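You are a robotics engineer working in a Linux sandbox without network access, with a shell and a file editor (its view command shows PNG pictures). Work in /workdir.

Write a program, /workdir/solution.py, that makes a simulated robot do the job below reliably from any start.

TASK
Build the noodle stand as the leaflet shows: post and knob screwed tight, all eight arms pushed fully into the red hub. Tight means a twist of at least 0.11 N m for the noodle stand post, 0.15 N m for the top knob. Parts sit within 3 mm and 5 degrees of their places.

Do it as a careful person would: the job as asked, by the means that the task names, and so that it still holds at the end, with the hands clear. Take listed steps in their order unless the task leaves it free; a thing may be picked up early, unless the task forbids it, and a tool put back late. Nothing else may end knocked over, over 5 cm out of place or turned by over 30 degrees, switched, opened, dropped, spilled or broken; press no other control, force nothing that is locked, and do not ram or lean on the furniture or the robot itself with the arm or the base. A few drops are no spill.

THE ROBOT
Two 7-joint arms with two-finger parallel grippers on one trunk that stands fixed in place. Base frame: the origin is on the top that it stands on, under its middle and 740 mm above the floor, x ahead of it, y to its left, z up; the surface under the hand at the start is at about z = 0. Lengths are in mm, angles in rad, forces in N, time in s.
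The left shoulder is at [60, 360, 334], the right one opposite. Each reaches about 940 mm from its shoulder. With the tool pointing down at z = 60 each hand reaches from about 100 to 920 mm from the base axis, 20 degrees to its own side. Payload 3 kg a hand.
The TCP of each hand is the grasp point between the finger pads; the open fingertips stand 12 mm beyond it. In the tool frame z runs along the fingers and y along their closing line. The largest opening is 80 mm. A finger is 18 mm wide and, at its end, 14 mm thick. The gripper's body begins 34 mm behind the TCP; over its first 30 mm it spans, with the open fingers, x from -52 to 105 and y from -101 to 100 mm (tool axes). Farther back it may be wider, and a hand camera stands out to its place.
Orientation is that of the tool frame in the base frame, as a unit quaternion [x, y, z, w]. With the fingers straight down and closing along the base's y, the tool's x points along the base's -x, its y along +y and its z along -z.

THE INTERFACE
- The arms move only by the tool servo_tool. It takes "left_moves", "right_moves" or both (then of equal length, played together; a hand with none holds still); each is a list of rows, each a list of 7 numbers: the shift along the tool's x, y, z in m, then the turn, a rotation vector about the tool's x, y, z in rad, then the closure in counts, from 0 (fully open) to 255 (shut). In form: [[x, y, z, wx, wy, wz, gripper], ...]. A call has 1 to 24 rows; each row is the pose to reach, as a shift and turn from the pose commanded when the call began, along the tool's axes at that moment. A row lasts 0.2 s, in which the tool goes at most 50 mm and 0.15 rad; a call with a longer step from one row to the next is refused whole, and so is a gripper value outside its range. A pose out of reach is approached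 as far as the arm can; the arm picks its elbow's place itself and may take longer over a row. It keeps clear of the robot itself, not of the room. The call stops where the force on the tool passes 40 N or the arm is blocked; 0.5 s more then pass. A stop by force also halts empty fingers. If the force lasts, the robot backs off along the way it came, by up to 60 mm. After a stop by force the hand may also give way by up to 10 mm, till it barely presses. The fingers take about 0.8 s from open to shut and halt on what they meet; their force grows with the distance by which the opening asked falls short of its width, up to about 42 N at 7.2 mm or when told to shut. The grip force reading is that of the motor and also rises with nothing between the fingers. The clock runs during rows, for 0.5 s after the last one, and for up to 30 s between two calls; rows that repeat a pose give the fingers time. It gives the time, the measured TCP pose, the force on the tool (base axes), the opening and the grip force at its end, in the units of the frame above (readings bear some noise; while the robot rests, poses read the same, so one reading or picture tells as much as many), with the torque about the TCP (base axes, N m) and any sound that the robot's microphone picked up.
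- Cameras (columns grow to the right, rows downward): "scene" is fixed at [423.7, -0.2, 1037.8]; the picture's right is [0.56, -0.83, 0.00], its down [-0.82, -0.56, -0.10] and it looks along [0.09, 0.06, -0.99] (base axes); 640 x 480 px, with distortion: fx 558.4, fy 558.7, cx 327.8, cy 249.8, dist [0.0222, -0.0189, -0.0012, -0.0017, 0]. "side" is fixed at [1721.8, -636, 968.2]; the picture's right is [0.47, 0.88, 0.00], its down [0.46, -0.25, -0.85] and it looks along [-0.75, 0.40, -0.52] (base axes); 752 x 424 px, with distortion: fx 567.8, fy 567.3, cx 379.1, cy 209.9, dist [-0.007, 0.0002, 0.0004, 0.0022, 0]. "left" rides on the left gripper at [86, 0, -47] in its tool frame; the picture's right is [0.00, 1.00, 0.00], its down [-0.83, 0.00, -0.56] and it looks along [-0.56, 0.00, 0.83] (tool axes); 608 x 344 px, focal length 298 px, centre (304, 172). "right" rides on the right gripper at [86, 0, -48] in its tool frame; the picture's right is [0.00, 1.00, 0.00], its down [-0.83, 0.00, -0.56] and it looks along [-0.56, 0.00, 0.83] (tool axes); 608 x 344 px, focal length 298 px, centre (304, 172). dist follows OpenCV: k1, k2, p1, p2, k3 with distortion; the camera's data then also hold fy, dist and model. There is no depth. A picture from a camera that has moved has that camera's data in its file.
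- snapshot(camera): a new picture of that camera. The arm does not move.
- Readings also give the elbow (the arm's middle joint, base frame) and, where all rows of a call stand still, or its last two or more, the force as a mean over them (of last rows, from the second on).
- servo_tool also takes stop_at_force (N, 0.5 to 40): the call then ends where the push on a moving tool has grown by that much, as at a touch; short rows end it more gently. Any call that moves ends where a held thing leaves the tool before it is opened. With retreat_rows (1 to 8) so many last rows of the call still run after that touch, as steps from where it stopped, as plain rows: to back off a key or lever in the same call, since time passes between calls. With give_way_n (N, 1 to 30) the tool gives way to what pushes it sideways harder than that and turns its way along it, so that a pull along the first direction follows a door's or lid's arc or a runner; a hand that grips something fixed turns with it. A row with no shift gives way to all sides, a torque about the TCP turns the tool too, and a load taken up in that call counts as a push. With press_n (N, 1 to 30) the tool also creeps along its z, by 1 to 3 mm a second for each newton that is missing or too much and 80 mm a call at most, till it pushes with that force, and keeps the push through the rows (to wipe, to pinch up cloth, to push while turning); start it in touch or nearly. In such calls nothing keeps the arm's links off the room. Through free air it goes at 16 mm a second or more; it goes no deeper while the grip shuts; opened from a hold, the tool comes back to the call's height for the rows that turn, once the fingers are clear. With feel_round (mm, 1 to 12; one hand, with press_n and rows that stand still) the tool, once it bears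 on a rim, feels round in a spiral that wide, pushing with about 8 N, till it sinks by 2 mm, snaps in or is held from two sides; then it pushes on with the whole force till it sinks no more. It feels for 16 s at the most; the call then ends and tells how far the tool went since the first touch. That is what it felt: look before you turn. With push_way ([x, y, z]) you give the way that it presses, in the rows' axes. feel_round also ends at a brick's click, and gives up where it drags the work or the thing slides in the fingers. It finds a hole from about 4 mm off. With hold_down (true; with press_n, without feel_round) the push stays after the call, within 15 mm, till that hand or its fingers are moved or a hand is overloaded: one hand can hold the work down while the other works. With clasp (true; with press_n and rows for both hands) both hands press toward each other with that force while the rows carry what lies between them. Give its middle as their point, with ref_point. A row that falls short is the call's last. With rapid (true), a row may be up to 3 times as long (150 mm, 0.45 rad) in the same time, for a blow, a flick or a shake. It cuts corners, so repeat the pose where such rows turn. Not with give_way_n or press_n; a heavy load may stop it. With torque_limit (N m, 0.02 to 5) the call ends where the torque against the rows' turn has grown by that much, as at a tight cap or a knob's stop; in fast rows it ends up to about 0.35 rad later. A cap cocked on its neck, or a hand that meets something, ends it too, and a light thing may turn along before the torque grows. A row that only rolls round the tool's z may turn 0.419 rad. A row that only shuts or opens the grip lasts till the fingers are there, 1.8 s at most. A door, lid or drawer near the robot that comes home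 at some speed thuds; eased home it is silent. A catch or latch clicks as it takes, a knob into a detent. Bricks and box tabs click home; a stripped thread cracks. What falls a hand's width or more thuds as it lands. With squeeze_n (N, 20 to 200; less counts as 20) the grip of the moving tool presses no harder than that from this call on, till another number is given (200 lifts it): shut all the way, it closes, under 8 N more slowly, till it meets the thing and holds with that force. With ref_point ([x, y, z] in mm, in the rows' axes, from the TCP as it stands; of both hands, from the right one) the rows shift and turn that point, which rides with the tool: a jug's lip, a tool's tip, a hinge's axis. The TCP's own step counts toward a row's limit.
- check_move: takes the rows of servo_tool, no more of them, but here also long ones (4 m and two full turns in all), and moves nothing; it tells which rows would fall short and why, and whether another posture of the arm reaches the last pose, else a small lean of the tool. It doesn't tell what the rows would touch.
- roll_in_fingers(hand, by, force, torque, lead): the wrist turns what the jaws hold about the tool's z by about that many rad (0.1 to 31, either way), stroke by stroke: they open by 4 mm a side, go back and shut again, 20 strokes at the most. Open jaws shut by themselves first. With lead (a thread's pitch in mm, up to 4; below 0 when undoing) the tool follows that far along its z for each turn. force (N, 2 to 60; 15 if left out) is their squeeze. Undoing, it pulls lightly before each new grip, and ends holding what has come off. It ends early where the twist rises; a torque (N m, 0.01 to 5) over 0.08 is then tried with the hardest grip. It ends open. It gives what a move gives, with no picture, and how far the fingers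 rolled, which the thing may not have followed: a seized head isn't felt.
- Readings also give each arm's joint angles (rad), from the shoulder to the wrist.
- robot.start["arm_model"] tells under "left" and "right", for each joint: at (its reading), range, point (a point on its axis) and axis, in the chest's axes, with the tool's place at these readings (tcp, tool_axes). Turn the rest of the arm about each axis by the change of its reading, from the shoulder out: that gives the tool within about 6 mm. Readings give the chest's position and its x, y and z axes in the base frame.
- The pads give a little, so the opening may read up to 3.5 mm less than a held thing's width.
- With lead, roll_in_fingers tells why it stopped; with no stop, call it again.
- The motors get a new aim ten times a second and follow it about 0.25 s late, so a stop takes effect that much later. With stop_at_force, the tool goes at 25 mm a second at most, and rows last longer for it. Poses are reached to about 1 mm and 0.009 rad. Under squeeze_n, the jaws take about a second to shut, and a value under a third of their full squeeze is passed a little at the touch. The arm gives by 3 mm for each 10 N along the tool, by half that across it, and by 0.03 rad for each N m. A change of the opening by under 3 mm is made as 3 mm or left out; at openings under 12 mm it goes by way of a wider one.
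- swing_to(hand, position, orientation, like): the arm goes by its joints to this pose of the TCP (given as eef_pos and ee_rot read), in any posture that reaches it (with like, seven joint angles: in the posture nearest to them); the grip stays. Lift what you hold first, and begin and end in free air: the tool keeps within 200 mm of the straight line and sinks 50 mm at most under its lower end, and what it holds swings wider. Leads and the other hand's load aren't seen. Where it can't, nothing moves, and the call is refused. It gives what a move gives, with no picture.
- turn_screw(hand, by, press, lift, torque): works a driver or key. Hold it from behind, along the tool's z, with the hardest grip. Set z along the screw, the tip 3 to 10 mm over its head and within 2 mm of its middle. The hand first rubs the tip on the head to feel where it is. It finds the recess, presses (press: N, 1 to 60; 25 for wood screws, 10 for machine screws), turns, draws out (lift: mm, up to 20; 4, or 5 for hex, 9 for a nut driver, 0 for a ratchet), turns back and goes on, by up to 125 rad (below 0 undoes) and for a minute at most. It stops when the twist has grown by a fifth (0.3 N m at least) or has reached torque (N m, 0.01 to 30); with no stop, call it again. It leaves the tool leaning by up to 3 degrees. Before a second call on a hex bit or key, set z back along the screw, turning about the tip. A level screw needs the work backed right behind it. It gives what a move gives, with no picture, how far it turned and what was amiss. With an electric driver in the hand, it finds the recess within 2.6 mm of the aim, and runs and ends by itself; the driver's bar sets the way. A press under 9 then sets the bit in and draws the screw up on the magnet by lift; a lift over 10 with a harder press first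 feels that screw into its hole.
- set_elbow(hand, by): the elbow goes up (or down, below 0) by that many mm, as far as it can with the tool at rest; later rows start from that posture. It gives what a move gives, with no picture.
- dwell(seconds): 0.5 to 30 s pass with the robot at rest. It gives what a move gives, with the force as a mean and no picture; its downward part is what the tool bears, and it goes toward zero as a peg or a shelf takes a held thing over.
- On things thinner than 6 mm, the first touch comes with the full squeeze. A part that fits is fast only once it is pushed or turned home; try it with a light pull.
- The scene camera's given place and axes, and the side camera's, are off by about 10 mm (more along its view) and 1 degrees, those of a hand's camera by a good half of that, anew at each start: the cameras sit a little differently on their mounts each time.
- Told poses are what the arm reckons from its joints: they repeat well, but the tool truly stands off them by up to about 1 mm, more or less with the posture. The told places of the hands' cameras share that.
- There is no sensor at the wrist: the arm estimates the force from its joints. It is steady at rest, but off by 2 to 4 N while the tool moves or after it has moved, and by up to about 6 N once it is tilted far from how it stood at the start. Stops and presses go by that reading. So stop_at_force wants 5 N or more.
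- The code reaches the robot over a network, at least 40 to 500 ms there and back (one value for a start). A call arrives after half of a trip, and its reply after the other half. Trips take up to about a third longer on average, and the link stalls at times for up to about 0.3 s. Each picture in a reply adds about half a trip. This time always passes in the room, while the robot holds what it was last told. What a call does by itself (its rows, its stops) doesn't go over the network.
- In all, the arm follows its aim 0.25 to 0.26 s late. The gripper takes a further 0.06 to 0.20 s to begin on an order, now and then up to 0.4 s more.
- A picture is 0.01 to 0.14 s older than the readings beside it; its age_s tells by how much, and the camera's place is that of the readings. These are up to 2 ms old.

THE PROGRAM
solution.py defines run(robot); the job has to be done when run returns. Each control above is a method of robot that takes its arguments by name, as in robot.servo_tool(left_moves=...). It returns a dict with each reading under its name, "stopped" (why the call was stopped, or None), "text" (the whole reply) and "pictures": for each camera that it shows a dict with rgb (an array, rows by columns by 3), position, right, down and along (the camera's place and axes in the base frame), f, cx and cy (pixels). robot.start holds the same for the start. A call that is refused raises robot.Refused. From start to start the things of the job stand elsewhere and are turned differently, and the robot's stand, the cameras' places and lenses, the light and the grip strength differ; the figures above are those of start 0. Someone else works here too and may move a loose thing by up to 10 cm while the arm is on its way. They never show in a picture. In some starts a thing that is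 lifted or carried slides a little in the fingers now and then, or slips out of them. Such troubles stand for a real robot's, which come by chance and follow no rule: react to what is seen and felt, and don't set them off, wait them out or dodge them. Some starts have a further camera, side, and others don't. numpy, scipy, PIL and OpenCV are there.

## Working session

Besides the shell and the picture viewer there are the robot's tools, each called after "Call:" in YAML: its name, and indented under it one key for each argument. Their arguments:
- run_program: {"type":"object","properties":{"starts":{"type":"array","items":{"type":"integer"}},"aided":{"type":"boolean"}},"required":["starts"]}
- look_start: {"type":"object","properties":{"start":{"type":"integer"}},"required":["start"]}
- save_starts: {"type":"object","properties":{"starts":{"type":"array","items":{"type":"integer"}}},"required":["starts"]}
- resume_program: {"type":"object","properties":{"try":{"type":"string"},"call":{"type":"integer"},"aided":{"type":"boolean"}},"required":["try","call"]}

Start 0 reads:
time_s: 0.0
left_eef_pos: [509.9, 263.7, 293.8]
left_ee_rot: [0.0, 1.0, 0.0, 0.0]
left_contact_force: [0.0, 0.0, 0.0]
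left_wrist_torque: [0.0, 0.0, 0.0]
left_gripper_width: 80.0
left_finger_force: 0.2
left_joint angles: [0.15, -0.215, 0.059, 2.416, 0.016, 0.941, 0.199]
left_elbow: [72.1, 353.0, 660.2]
right_eef_pos: [642.9, -245.3, 311.8]
right_ee_rot: [0.001, 1.0, 0.0, 0.0]
right_contact_force: [0.0, 0.0, 0.0]
right_wrist_torque: [0.0, 0.0, 0.0]
right_gripper_width: 80.0
right_finger_force: 0.1
right_joint angles: [0.115, 0.157, 0.084, 1.923, -0.014, 1.063, 0.206]
right_elbow: [189.0, -338.0, 632.9]
chest position: [-0.0, -0.2, 333.9]
chest axes: [[1.0, 0.0004, 0.0], [-0.0004, 1.0, 0.0], [0.0, 0.0, 1.0]]
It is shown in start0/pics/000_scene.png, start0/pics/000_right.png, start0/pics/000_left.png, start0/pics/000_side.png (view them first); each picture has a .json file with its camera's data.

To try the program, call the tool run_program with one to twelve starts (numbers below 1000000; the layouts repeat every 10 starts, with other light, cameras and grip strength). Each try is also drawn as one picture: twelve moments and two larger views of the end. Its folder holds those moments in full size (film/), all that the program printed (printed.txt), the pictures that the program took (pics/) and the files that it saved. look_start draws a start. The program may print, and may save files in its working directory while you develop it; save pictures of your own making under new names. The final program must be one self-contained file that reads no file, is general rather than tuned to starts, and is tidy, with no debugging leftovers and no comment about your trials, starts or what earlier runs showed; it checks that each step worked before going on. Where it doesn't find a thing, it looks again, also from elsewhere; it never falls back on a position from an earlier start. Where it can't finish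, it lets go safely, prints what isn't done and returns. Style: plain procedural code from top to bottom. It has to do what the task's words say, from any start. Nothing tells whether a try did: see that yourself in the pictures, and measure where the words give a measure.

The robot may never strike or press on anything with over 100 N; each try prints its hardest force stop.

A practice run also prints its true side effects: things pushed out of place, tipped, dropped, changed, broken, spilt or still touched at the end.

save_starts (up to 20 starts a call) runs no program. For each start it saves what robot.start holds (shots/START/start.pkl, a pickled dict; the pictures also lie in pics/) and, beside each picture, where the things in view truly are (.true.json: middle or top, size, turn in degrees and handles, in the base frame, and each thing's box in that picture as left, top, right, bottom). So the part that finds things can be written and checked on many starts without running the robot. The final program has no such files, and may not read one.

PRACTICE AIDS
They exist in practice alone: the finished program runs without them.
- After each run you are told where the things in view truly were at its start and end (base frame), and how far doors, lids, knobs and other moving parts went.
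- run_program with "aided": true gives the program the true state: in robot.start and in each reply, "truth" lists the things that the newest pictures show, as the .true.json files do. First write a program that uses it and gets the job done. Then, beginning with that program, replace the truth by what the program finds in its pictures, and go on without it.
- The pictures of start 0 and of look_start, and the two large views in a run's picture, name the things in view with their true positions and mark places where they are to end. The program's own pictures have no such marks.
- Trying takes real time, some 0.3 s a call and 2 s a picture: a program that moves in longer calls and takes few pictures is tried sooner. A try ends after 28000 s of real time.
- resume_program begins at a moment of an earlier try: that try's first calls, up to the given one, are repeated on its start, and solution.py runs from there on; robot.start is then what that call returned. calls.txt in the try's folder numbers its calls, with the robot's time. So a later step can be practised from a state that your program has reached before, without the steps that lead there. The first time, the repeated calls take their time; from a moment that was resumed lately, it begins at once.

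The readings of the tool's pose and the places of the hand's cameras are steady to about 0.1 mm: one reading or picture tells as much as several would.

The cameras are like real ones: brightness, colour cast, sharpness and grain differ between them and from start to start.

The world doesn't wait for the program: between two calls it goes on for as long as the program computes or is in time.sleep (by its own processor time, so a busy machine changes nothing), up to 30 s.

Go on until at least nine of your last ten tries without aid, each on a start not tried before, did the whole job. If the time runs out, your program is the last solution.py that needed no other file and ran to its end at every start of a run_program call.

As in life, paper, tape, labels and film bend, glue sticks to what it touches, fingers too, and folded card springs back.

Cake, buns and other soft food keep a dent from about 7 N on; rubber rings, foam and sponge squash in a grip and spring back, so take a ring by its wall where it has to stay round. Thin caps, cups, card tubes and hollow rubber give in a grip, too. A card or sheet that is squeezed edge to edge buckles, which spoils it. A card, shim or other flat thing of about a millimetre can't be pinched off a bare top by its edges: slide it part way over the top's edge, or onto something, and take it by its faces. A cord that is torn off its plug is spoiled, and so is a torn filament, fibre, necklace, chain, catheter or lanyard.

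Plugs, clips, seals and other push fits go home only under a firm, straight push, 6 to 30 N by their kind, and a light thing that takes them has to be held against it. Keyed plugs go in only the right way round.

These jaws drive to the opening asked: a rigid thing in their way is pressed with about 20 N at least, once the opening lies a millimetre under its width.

```bash
cd /workdir; ls -laR . | head -50; cat start0/pics/*.json; nproc; free -g; python3 -c "import cv2, scipy, numpy; print(cv2.__version__, scipy.__version__, numpy.__version__)"; pip list 2>/dev/null
```

```text
.:
total 16
drwxr-xr-x  4 agent agent 4096 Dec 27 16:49 .
drwxr-xr-x 22 root  root  4096 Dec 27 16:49 ..
drwxr-xr-x  2 agent agent 4096 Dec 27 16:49 pics
drwxr-xr-x  3 agent agent 4096 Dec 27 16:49 start0

./pics:
total 8
drwxr-xr-x 2 agent agent 4096 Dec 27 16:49 .
drwxr-xr-x 4 agent agent 4096 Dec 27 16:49 ..

./start0:
total 12
drwxr-xr-x 3 agent agent 4096 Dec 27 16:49 .
drwxr-xr-x 4 agent agent 4096 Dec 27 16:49 ..
drwxr-xr-x 2 agent agent 4096 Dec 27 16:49 pics

./start0/pics:
total 1664
drwxr-xr-x 2 agent agent   4096 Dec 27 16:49 .
drwxr-xr-x 3 agent agent   4096 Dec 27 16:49 ..
-rw-r--r-- 1 agent agent    189 Jan  1  1970 000_left.json
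-rw-r--r-- 1 agent agent 370457 Jan  1  1970 000_left.png
-rw-r--r-- 1 agent agent    193 Jan  1  1970 000_right.json
-rw-r--r-- 1 agent agent 316452 Jan  1  1970 000_right.png
-rw-r--r-- 1 agent agent    275 Jan  1  1970 000_scene.json
-rw-r--r-- 1 agent agent 433361 Jan  1  1970 000_scene.png
-rw-r--r-- 1 agent agent    272 Jan  1  1970 000_side.json
-rw-r--r-- 1 agent agent 551666 Jan  1  1970 000_side.png
{"position": [424.2, 264.1, 341.5], "right": [0.0009, 1.0, 0.0017], "down": [0.827, -0.0017, 0.5622], "along": [0.5622, 0.0009, -0.827], "f": 297.5, "cx": 304.0, "cy": 172.0, "age_s": 0.03}{"position": [556.9, -246.3, 359.5], "right": [0.004, 1.0, 0.0022], "down": [0.8275, -0.0045, 0.5614], "along": [0.5614, -0.0004, -0.8276], "f": 297.5, "cx": 304.0, "cy": 172.0, "age_s": 0.032}{"position": [423.7, -0.2, 1037.8], "right": [0.5646, -0.8254, 0.0], "down": [-0.8209, -0.5616, -0.1038], "along": [0.0857, 0.0586, -0.9946], "f": 558.4, "cx": 327.8, "cy": 249.8, "fy": 558.7, "dist": [0.0222, -0.0189, -0.0012, -0.0017, 0], "model": "radial", "age_s": 0.023}{"position": [1721.8, -636.0, 968.2], "right": [0.4715, 0.8818, 0.0], "down": [0.4589, -0.2454, -0.8539], "along": [-0.753, 0.4027, -0.5204], "f": 567.8, "cx": 379.1, "cy": 209.9, "fy": 567.3, "dist": [-0.007, 0.0002, 0.0004, 0.0022, 0], "model": "radial", "age_s": 0.021}2
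               total        used        free      shared  buff/cache   available
Mem:               3           0           3           0           0           3
Swap:              0           0           0
4.12.0 1.16.1 2.3.5
```

View /workdir/start0/pics/000_scene.png

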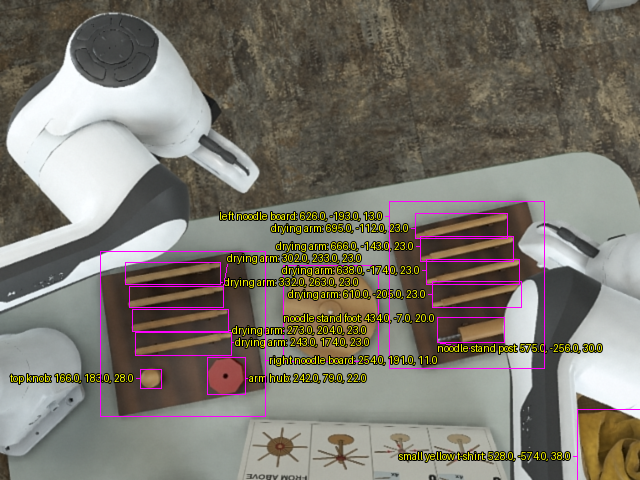

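View /workdir/start0/pics/000_right.png

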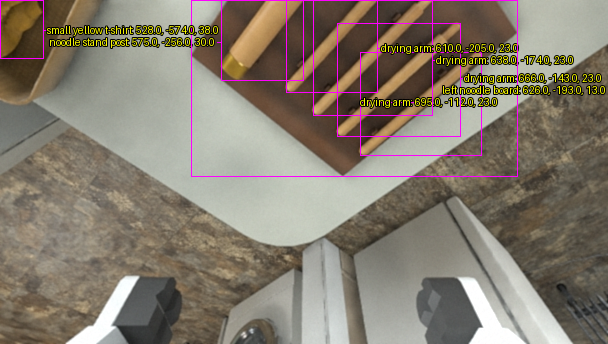

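View /workdir/start0/pics/000_left.png

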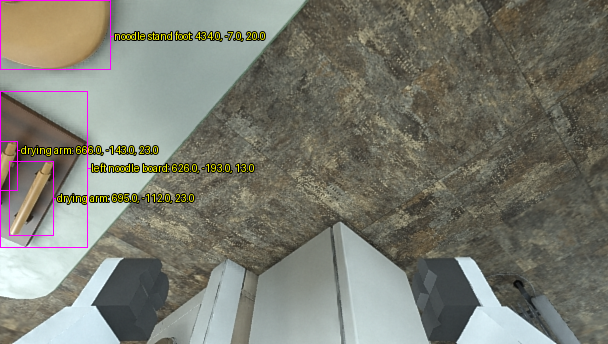

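View /workdir/start0/pics/000_side.png

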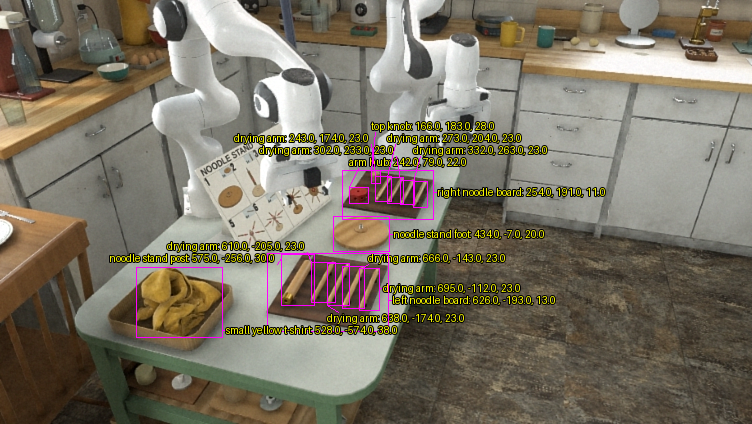

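Call:
save_starts:
  starts: [0,1,2,3,4,5,6,7,8,9,10,11,12,13,14,15,16,17,18,19]

```text
shots/0: start.pkl, pics/000_scene.true.json, pics/000_right.true.json, pics/000_left.true.json, pics/000_side.true.json
shots/1: start.pkl, pics/000_scene.true.json, pics/000_right.true.json, pics/000_left.true.json, pics/000_side.true.json
shots/2: start.pkl, pics/000_scene.true.json, pics/000_right.true.json, pics/000_left.true.json, pics/000_side.true.json
shots/3: start.pkl, pics/000_scene.true.json, pics/000_right.true.json, pics/000_left.true.json, pics/000_side.true.json
shots/4: start.pkl, pics/000_scene.true.json, pics/000_right.true.json, pics/000_left.true.json, pics/000_side.true.json
shots/5: start.pkl, pics/000_scene.true.json, pics/000_right.true.json, pics/000_left.true.json, pics/000_side.true.json
shots/6: start.pkl, pics/000_scene.true.json, pics/000_right.true.json, pics/000_left.true.json, pics/000_side.true.json
shots/7: start.pkl, pics/000_scene.true.json, pics/000_right.true.json, pics/000_left.true.json, pics/000_side.true.json
shots/8: start.pkl, pics/000_scene.true.json, pics/000_right.true.json, pics/000_left.true.json, pics/000_side.true.json
shots/9: start.pkl, pics/000_scene.true.json, pics/000_right.true.json, pics/000_left.true.json, pics/000_side.true.json
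shots/10: start.pkl, pics/000_scene.true.json, pics/000_right.true.json, pics/000_left.true.json, pics/000_side.true.json
shots/11: start.pkl, pics/000_scene.true.json, pics/000_right.true.json, pics/000_left.true.json, pics/000_side.true.json
shots/12: start.pkl, pics/000_scene.true.json, pics/000_right.true.json, pics/000_left.true.json, pics/000_side.true.json
shots/13: start.pkl, pics/000_scene.true.json, pics/000_right.true.json, pics/000_left.true.json, pics/000_side.true.json
shots/14: start.pkl, pics/000_scene.true.json, pics/000_right.true.json, pics/000_left.true.json, pics/000_side.true.json
shots/15: start.pkl, pics/000_scene.true.json, pics/000_right.true.json, pics/000_left.true.json, pics/000_side.true.json
shots/16: start.pkl, pics/000_scene.true.json, pics/000_right.true.json, pics/000_left.true.json, pics/000_side.true.json
shots/17: start.pkl, pics/000_scene.true.json, pics/000_right.true.json, pics/000_left.true.json, pics/000_side.true.json
shots/18: start.pkl, pics/000_scene.true.json, pics/000_right.true.json, pics/000_left.true.json, pics/000_side.true.json
shots/19: start.pkl, pics/000_scene.true.json, pics/000_right.true.json, pics/000_left.true.json, pics/000_side.true.json
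```

```bash
cd /workdir; ls shots/0 shots/0/pics shots/1/pics; cat shots/0/pics/000_scene.true.json; echo; cat shots/0/pics/000_side.true.json; echo; python3 -c "
import pickle
s=pickle.load(open('shots/0/start.pkl','rb'))
for k,v in s.items():
    if k=='pictures':
        for c,p in v.items(): print(c,{a:(b if a!='rgb' else b.shape) for a,b in p.items()})
    else: print(repr(k),v)
"
```

```text
shots/0:
pics
start.pkl

shots/0/pics:
000_left.json
000_left.png
000_left.true.json
000_right.json
000_right.png
000_right.true.json
000_scene.json
000_scene.png
000_scene.true.json
000_side.json
000_side.png
000_side.true.json

shots/1/pics:
000_left.json
000_left.png
000_left.true.json
000_right.json
000_right.png
000_right.true.json
000_scene.json
000_scene.png
000_scene.true.json
000_side.json
000_side.png
000_side.true.json
{"time_s": 0.0, "things": [{"name": "noodle stand foot", "centre": [434.0, -7.0, 20.0], "size": [170.0, 170.0, 40.0], "yaw": 112.0, "tilt": 0, "foot_top_z": [0.0, 40.0], "box": [283, 265, 378, 361]}, {"name": "arm hub", "centre": [242.0, 79.0, 22.0], "size": [58.0, 58.0, 26.0], "yaw": 135.0, "tilt": 0, "foot_top_z": [9.0, 35.0], "box": [207, 357, 245, 394]}, {"name": "drying arm", "centre": [695.0, -112.0, 23.0], "size": [12.0, 12.0, 168.0], "yaw": 48.0, "tilt": 90, "foot_top_z": [16.0, 30.0], "box": [415, 213, 507, 238]}, {"name": "drying arm", "centre": [666.0, -143.0, 23.0], "size": [12.0, 12.0, 168.0], "yaw": 48.0, "tilt": 90, "foot_top_z": [16.0, 30.0], "box": [420, 236, 513, 261]}, {"name": "drying arm", "centre": [638.0, -174.0, 23.0], "size": [12.0, 12.0, 168.0], "yaw": 48.0, "tilt": 90, "foot_top_z": [16.0, 30.0], "box": [426, 259, 519, 284]}, {"name": "drying arm", "centre": [610.0, -205.0, 23.0], "size": [12.0, 12.0, 168.0], "yaw": 48.0, "tilt":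 90, "foot_top_z": [16.0, 30.0], "box": [432, 281, 521, 307]}, {"name": "drying arm", "centre": [332.0, 263.0, 23.0], "size": [12.0, 12.0, 168.0], "yaw": -135.0, "tilt": 90, "foot_top_z": [16.0, 30.0], "box": [125, 262, 220, 284]}, {"name": "drying arm", "centre": [302.0, 233.0, 23.0], "size": [12.0, 12.0, 168.0], "yaw": -135.0, "tilt": 90, "foot_top_z": [16.0, 30.0], "box": [129, 286, 223, 307]}, {"name": "drying arm", "centre": [273.0, 204.0, 23.0], "size": [12.0, 12.0, 168.0], "yaw": -135.0, "tilt": 90, "foot_top_z": [16.0, 30.0], "box": [132, 309, 228, 331]}, {"name": "drying arm", "centre": [243.0, 174.0, 23.0], "size": [12.0, 12.0, 168.0], "yaw": -135.0, "tilt": 90, "foot_top_z": [16.0, 30.0], "box": [135, 332, 231, 355]}, {"name": "noodle stand post", "centre": [575.0, -256.0, 30.0], "size": [26.0, 26.0, 200.0], "yaw": 48.0, "tilt": 90, "foot_top_z": [16.0, 44.0], "box": [437, 317, 504, 342]}, {"name": "top knob", "centre": [166.0, 183.0, 28.0], "size": [32.0, 32.0, 38.0], "yaw": -173.0, "tilt": 0, "foot_top_z": [9.0, 47.0], "box": [140, 369, 161, 388]}, {"name": "left noodle board", "centre": [626.0, -193.0, 13.0], "size": [260.0, 250.0, 26.0], "yaw": 138.0, "tilt": 0, "foot_top_z": [0.0, 26.0], "box": [389, 201, 544, 368]}, {"name": "right noodle board", "centre": [254.0, 191.0, 11.0], "size": [260.0, 250.0, 21.0], "yaw": 135.0, "tilt": 0, "foot_top_z": [0.0, 21.0], "box": [100, 251, 265, 416]}, {"name": "small yellow t-shirt", "centre": [528.0, -574.0, 38.0], "corners": [[640.0, -593.0, 12.0], [532.0, -456.0, 12.0], [439.0, -579.0, 26.0], [523.0, -665.0, 5.0]], "top_z": 120.0, "own_corners": [[519.0, -566.0, 27.0], [523.0, -589.0, 5.0], [585.0, -548.0, 5.0], [499.0, -661.0, 7.0]], "lies_open": 0.18, "neck": [566.0, -622.0, 5.0], "box": [577, 409, 662, 501]}]}
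{"time_s": 0.0, "things": [{"name": "noodle stand foot", "centre": [434.0, -7.0, 20.0], "size": [170.0, 170.0, 40.0], "yaw": 112.0, "tilt": 0, "foot_top_z": [0.0, 40.0], "box": [333, 216, 389, 251]}, {"name": "arm hub", "centre": [242.0, 79.0, 22.0], "size": [58.0, 58.0, 26.0], "yaw": 135.0, "tilt": 0, "foot_top_z": [9.0, 35.0], "box": [349, 187, 368, 203]}, {"name": "drying arm", "centre": [695.0, -112.0, 23.0], "size": [12.0, 12.0, 168.0], "yaw": 48.0, "tilt": 90, "foot_top_z": [16.0, 30.0], "box": [359, 268, 379, 310]}, {"name": "drying arm", "centre": [666.0, -143.0, 23.0], "size": [12.0, 12.0, 168.0], "yaw": 48.0, "tilt": 90, "foot_top_z": [16.0, 30.0], "box": [342, 266, 364, 308]}, {"name": "drying arm", "centre": [638.0, -174.0, 23.0], "size": [12.0, 12.0, 168.0], "yaw": 48.0, "tilt": 90, "foot_top_z": [16.0, 30.0], "box": [327, 263, 349, 305]}, {"name": "drying arm", "centre": [610.0, -205.0, 23.0], "size": [12.0, 12.0, 168.0], "yaw": 48.0, "tilt": 90, "foot_top_z": [16.0, 30.0], "box": [311, 262, 335, 302]}, {"name": "drying arm", "centre": [332.0, 263.0, 23.0], "size": [12.0, 12.0, 168.0], "yaw": -135.0, "tilt": 90, "foot_top_z": [16.0, 30.0], "box": [413, 181, 427, 207]}, {"name": "drying arm", "centre": [302.0, 233.0, 23.0], "size": [12.0, 12.0, 168.0], "yaw": -135.0, "tilt": 90, "foot_top_z": [16.0, 30.0], "box": [400, 180, 414, 204]}, {"name": "drying arm", "centre": [273.0, 204.0, 23.0], "size": [12.0, 12.0, 168.0], "yaw": -135.0, "tilt": 90, "foot_top_z": [16.0, 30.0], "box": [387, 177, 403, 203]}, {"name": "drying arm", "centre": [243.0, 174.0, 23.0], "size": [12.0, 12.0, 168.0], "yaw": -135.0, "tilt": 90, "foot_top_z": [16.0, 30.0], "box": [375, 176, 391, 201]}, {"name": "noodle stand post", "centre": [575.0, -256.0, 30.0], "size": [26.0, 26.0, 200.0],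 "yaw": 48.0, "tilt": 90, "foot_top_z": [16.0, 44.0], "box": [281, 254, 314, 305]}, {"name": "top knob", "centre": [166.0, 183.0, 28.0], "size": [32.0, 32.0, 38.0], "yaw": -173.0, "tilt": 0, "foot_top_z": [9.0, 47.0], "box": [371, 170, 380, 183]}, {"name": "left noodle board", "centre": [626.0, -193.0, 13.0], "size": [260.0, 250.0, 26.0], "yaw": 138.0, "tilt": 0, "foot_top_z": [0.0, 26.0], "box": [267, 253, 388, 331]}, {"name": "right noodle board", "centre": [254.0, 191.0, 11.0], "size": [260.0, 250.0, 21.0], "yaw": 135.0, "tilt": 0, "foot_top_z": [0.0, 21.0], "box": [342, 170, 433, 219]}, {"name": "small yellow t-shirt", "centre": [528.0, -574.0, 38.0], "corners": [[640.0, -593.0, 12.0], [532.0, -456.0, 12.0], [439.0, -579.0, 26.0], [523.0, -665.0, 5.0]], "top_z": 120.0, "own_corners": [[519.0, -566.0, 27.0], [523.0, -589.0, 5.0], [585.0, -548.0, 5.0], [499.0, -661.0, 7.0]], "lies_open": 0.18, "neck": [566.0, -622.0, 5.0], "box": [136, 267, 222, 337]}]}
'stopped' None
'text' time_s: 0.0
left_eef_pos: [509.9, 263.7, 293.8]
left_ee_rot: [0.0, 1.0, 0.0, 0.0]
left_contact_force: [0.0, 0.0, 0.0]
left_wrist_torque: [0.0, 0.0, 0.0]
left_gripper_width: 80.0
left_finger_force: 0.2
left_joint angles: [0.15, -0.215, 0.059, 2.416, 0.016, 0.941, 0.199]
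left_elbow: [72.1, 353.0, 660.2]
right_eef_pos: [642.9, -245.3, 311.8]
right_ee_rot: [0.001, 1.0, 0.0, 0.0]
right_contact_force: [0.0, 0.0, 0.0]
right_wrist_torque: [0.0, 0.0, 0.0]
right_gripper_width: 80.0
right_finger_force: 0.1
right_joint angles: [0.115, 0.157, 0.084, 1.923, -0.014, 1.063, 0.206]
right_elbow: [189.0, -338.0, 632.9]
chest position: [-0.0, -0.2, 333.9]
chest axes: [[1.0, 0.0004, 0.0], [-0.0004, 1.0, 0.0], [0.0, 0.0, 1.0]]
'time_s' 0.0
'left_eef_pos' [509.9, 263.7, 293.8]
'left_ee_rot' [0.0, 1.0, 0.0, 0.0]
'left_contact_force' [0.0, 0.0, 0.0]
'left_wrist_torque' [0.0, 0.0, 0.0]
'left_gripper_width' 80.0
'left_finger_force' 0.2
'left_joint angles' [0.15, -0.215, 0.059, 2.416, 0.016, 0.941, 0.199]
'left_elbow' [72.1, 353.0, 660.2]
'right_eef_pos' [642.9, -245.3, 311.8]
'right_ee_rot' [0.001, 1.0, 0.0, 0.0]
'right_contact_force' [0.0, 0.0, 0.0]
'right_wrist_torque' [0.0, 0.0, 0.0]
'right_gripper_width' 80.0
'right_finger_force' 0.1
'right_joint angles' [0.115, 0.157, 0.084, 1.923, -0.014, 1.063, 0.206]
'right_elbow' [189.0, -338.0, 632.9]
'chest position' [-0.0, -0.2, 333.9]
'chest axes' [[1.0, 0.0004, 0.0], [-0.0004, 1.0, 0.0], [0.0, 0.0, 1.0]]
scene {'position': array([ 4.2370e+02, -2.0000e-01,  1.0378e+03]), 'right': array([ 0.5646, -0.8254,  0.    ]), 'down': array([-0.8209, -0.5616, -0.1038]), 'along': array([ 0.0857,  0.0586, -0.9946]), 'f': 558.4, 'cx': 327.8, 'cy': 249.8, 'fy': 558.7, 'dist': array([ 0.0222, -0.0189, -0.0012, -0.0017,  0.    ]), 'model': 'radial', 'age_s': 0.023, 'rgb': (480, 640, 3)}
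right {'position': array([ 556.9, -246.3,  359.5]), 'right': array([0.004 , 1.    , 0.0022]), 'down': array([ 0.8275, -0.0045,  0.5614]), 'along': array([ 5.614e-01, -4.000e-04, -8.276e-01]), 'f': 297.5, 'cx': 304.0, 'cy': 172.0, 'age_s': 0.032, 'rgb': (344, 608, 3)}
left {'position': array([424.2, 264.1, 341.5]), 'right': array([9.0e-04, 1.0e+00, 1.7e-03]), 'down': array([ 0.827 , -0.0017,  0.5622]), 'along': array([ 0.5622,  0.0009, -0.827 ]), 'f': 297.5, 'cx': 304.0, 'cy': 172.0, 'age_s': 0.03, 'rgb': (344, 608, 3)}
side {'position': array([1721.8, -636. ,  968.2]), 'right': array([0.4715, 0.8818, 0.    ]), 'down': array([ 0.4589, -0.2454, -0.8539]), 'along': array([-0.753 ,  0.4027, -0.5204]), 'f': 567.8, 'cx': 379.1, 'cy': 209.9, 'fy': 567.3, 'dist': array([-0.007 ,  0.0002,  0.0004,  0.0022,  0.    ]), 'model': 'radial', 'age_s': 0.021, 'rgb': (424, 752, 3)}
'arm_model' {'left': {'at': [0.15027, -0.21468, 0.05934, 2.41501, 0.01553, 0.94091, 0.19949], 'range': [[-2.86234, 2.86234], [-1.72788, 1.72788], [-2.86234, 2.86234], [0.10472, 3.03687], [-2.86234, 2.86234], [-0.57596, 3.12414], [-3.64774, 2.07694]], 'point': [[60.0, 360.0, 0.0], [60.0, 360.0, 0.0], [-6.6, 370.1, 308.8], [72.3, 353.2, 326.3], [423.8, 281.0, 166.8], [423.8, 281.0, 166.8], [510.1, 263.6, 59.8]], 'axis': [[0.0, 0.0, -1.0], [0.1498, 0.9887, 0.0], [0.2106, -0.0319, -0.977], [0.2067, 0.9783, 0.0126], [-0.7922, 0.1598, 0.589], [0.1978, 0.9802, 0.0001], [0.0, -0.0001, 1.0]], 'slides': [False, False, False, False, False, False, False], 'tcp': [510.1, 263.6, -40.2], 'tool_axes': [[-1.0, -0.0004, 0.0], [-0.0004, 1.0, 0.0001], [0.0, 0.0001, -1.0]]}, 'right': {'at': [0.11467, 0.15621, 0.08308, 1.923, -0.01414, 1.06343, 0.2063], 'range': [[-2.86234, 2.86234], [-1.72788, 1.72788], [-2.86234, 2.86234], [0.10472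, 3.03687], [-2.86234, 2.86234], [-0.57596, 3.12414], [-3.64774, 2.07694]], 'point': [[60.0, -360.0, 0.0], [60.0, -360.0, 0.0], [108.9, -354.4, 312.2], [188.7, -338.3, 299.4], [556.9, -263.4, 184.7], [556.9, -263.4, 184.7], [643.0, -245.5, 77.7]], 'axis': [[0.0, 0.0, 1.0], [-0.1144, 0.9934, 0.0], [0.1546, 0.0178, 0.9878], [-0.1955, 0.9806, 0.0129], [0.8557, 0.177, -0.4864], [-0.2022, 0.9793, 0.0006], [-0.0006, 0.0005, -1.0]], 'slides': [False, False, False, False, False, False, False], 'tcp': [642.9, -245.5, -22.3], 'tool_axes': [[-1.0, 0.0027, 0.0006], [0.0027, 1.0, 0.0005], [-0.0006, 0.0005, -1.0]]}}
```

```bash
cd /workdir; mkdir -p v; cat > mont.py <<'E'
import sys,cv2,numpy as np
def mont(ims,cols,out):
    h=max(i.shape[0] for i in ims); w=max(i.shape[1] for i in ims)
    rows=(len(ims)+cols-1)//cols
    M=np.zeros((rows*h,cols*w,3),np.uint8)
    for k,i in enumerate(ims):
        M[(k//cols)*h:(k//cols)*h+i.shape[0],(k%cols)*w:(k%cols)*w+i.shape[1]]=i
    cv2.imwrite(out,M)
if __name__=='__main__':
    out=sys.argv[1]; cols=int(sys.argv[2]); sc=float(sys.argv[3])
    ims=[]
    for f in sys.argv[4:]:
        i=cv2.resize(cv2.imread(f),None,fx=sc,fy=sc,interpolation=cv2.INTER_CUBIC if sc>1 else cv2.INTER_AREA)
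        cv2.putText(i,f[-28:],(3,12),0,0.45,(0,255,255),1)
        ims.append(i)
    mont(ims,cols,out)
E
python3 mont.py v/a.png 3 1 shots/{0,1,2,3,4,5}/pics/000_scene.png; python3 mont.py v/b.png 3 1 shots/{6,7,8,9,10,11}/pics/000_scene.png;  python3 mont.py v/c.png 2 1 shots/{0,1,2,3,4,5,6,7}/pics/000_side.png
```

```text
(no output)
```

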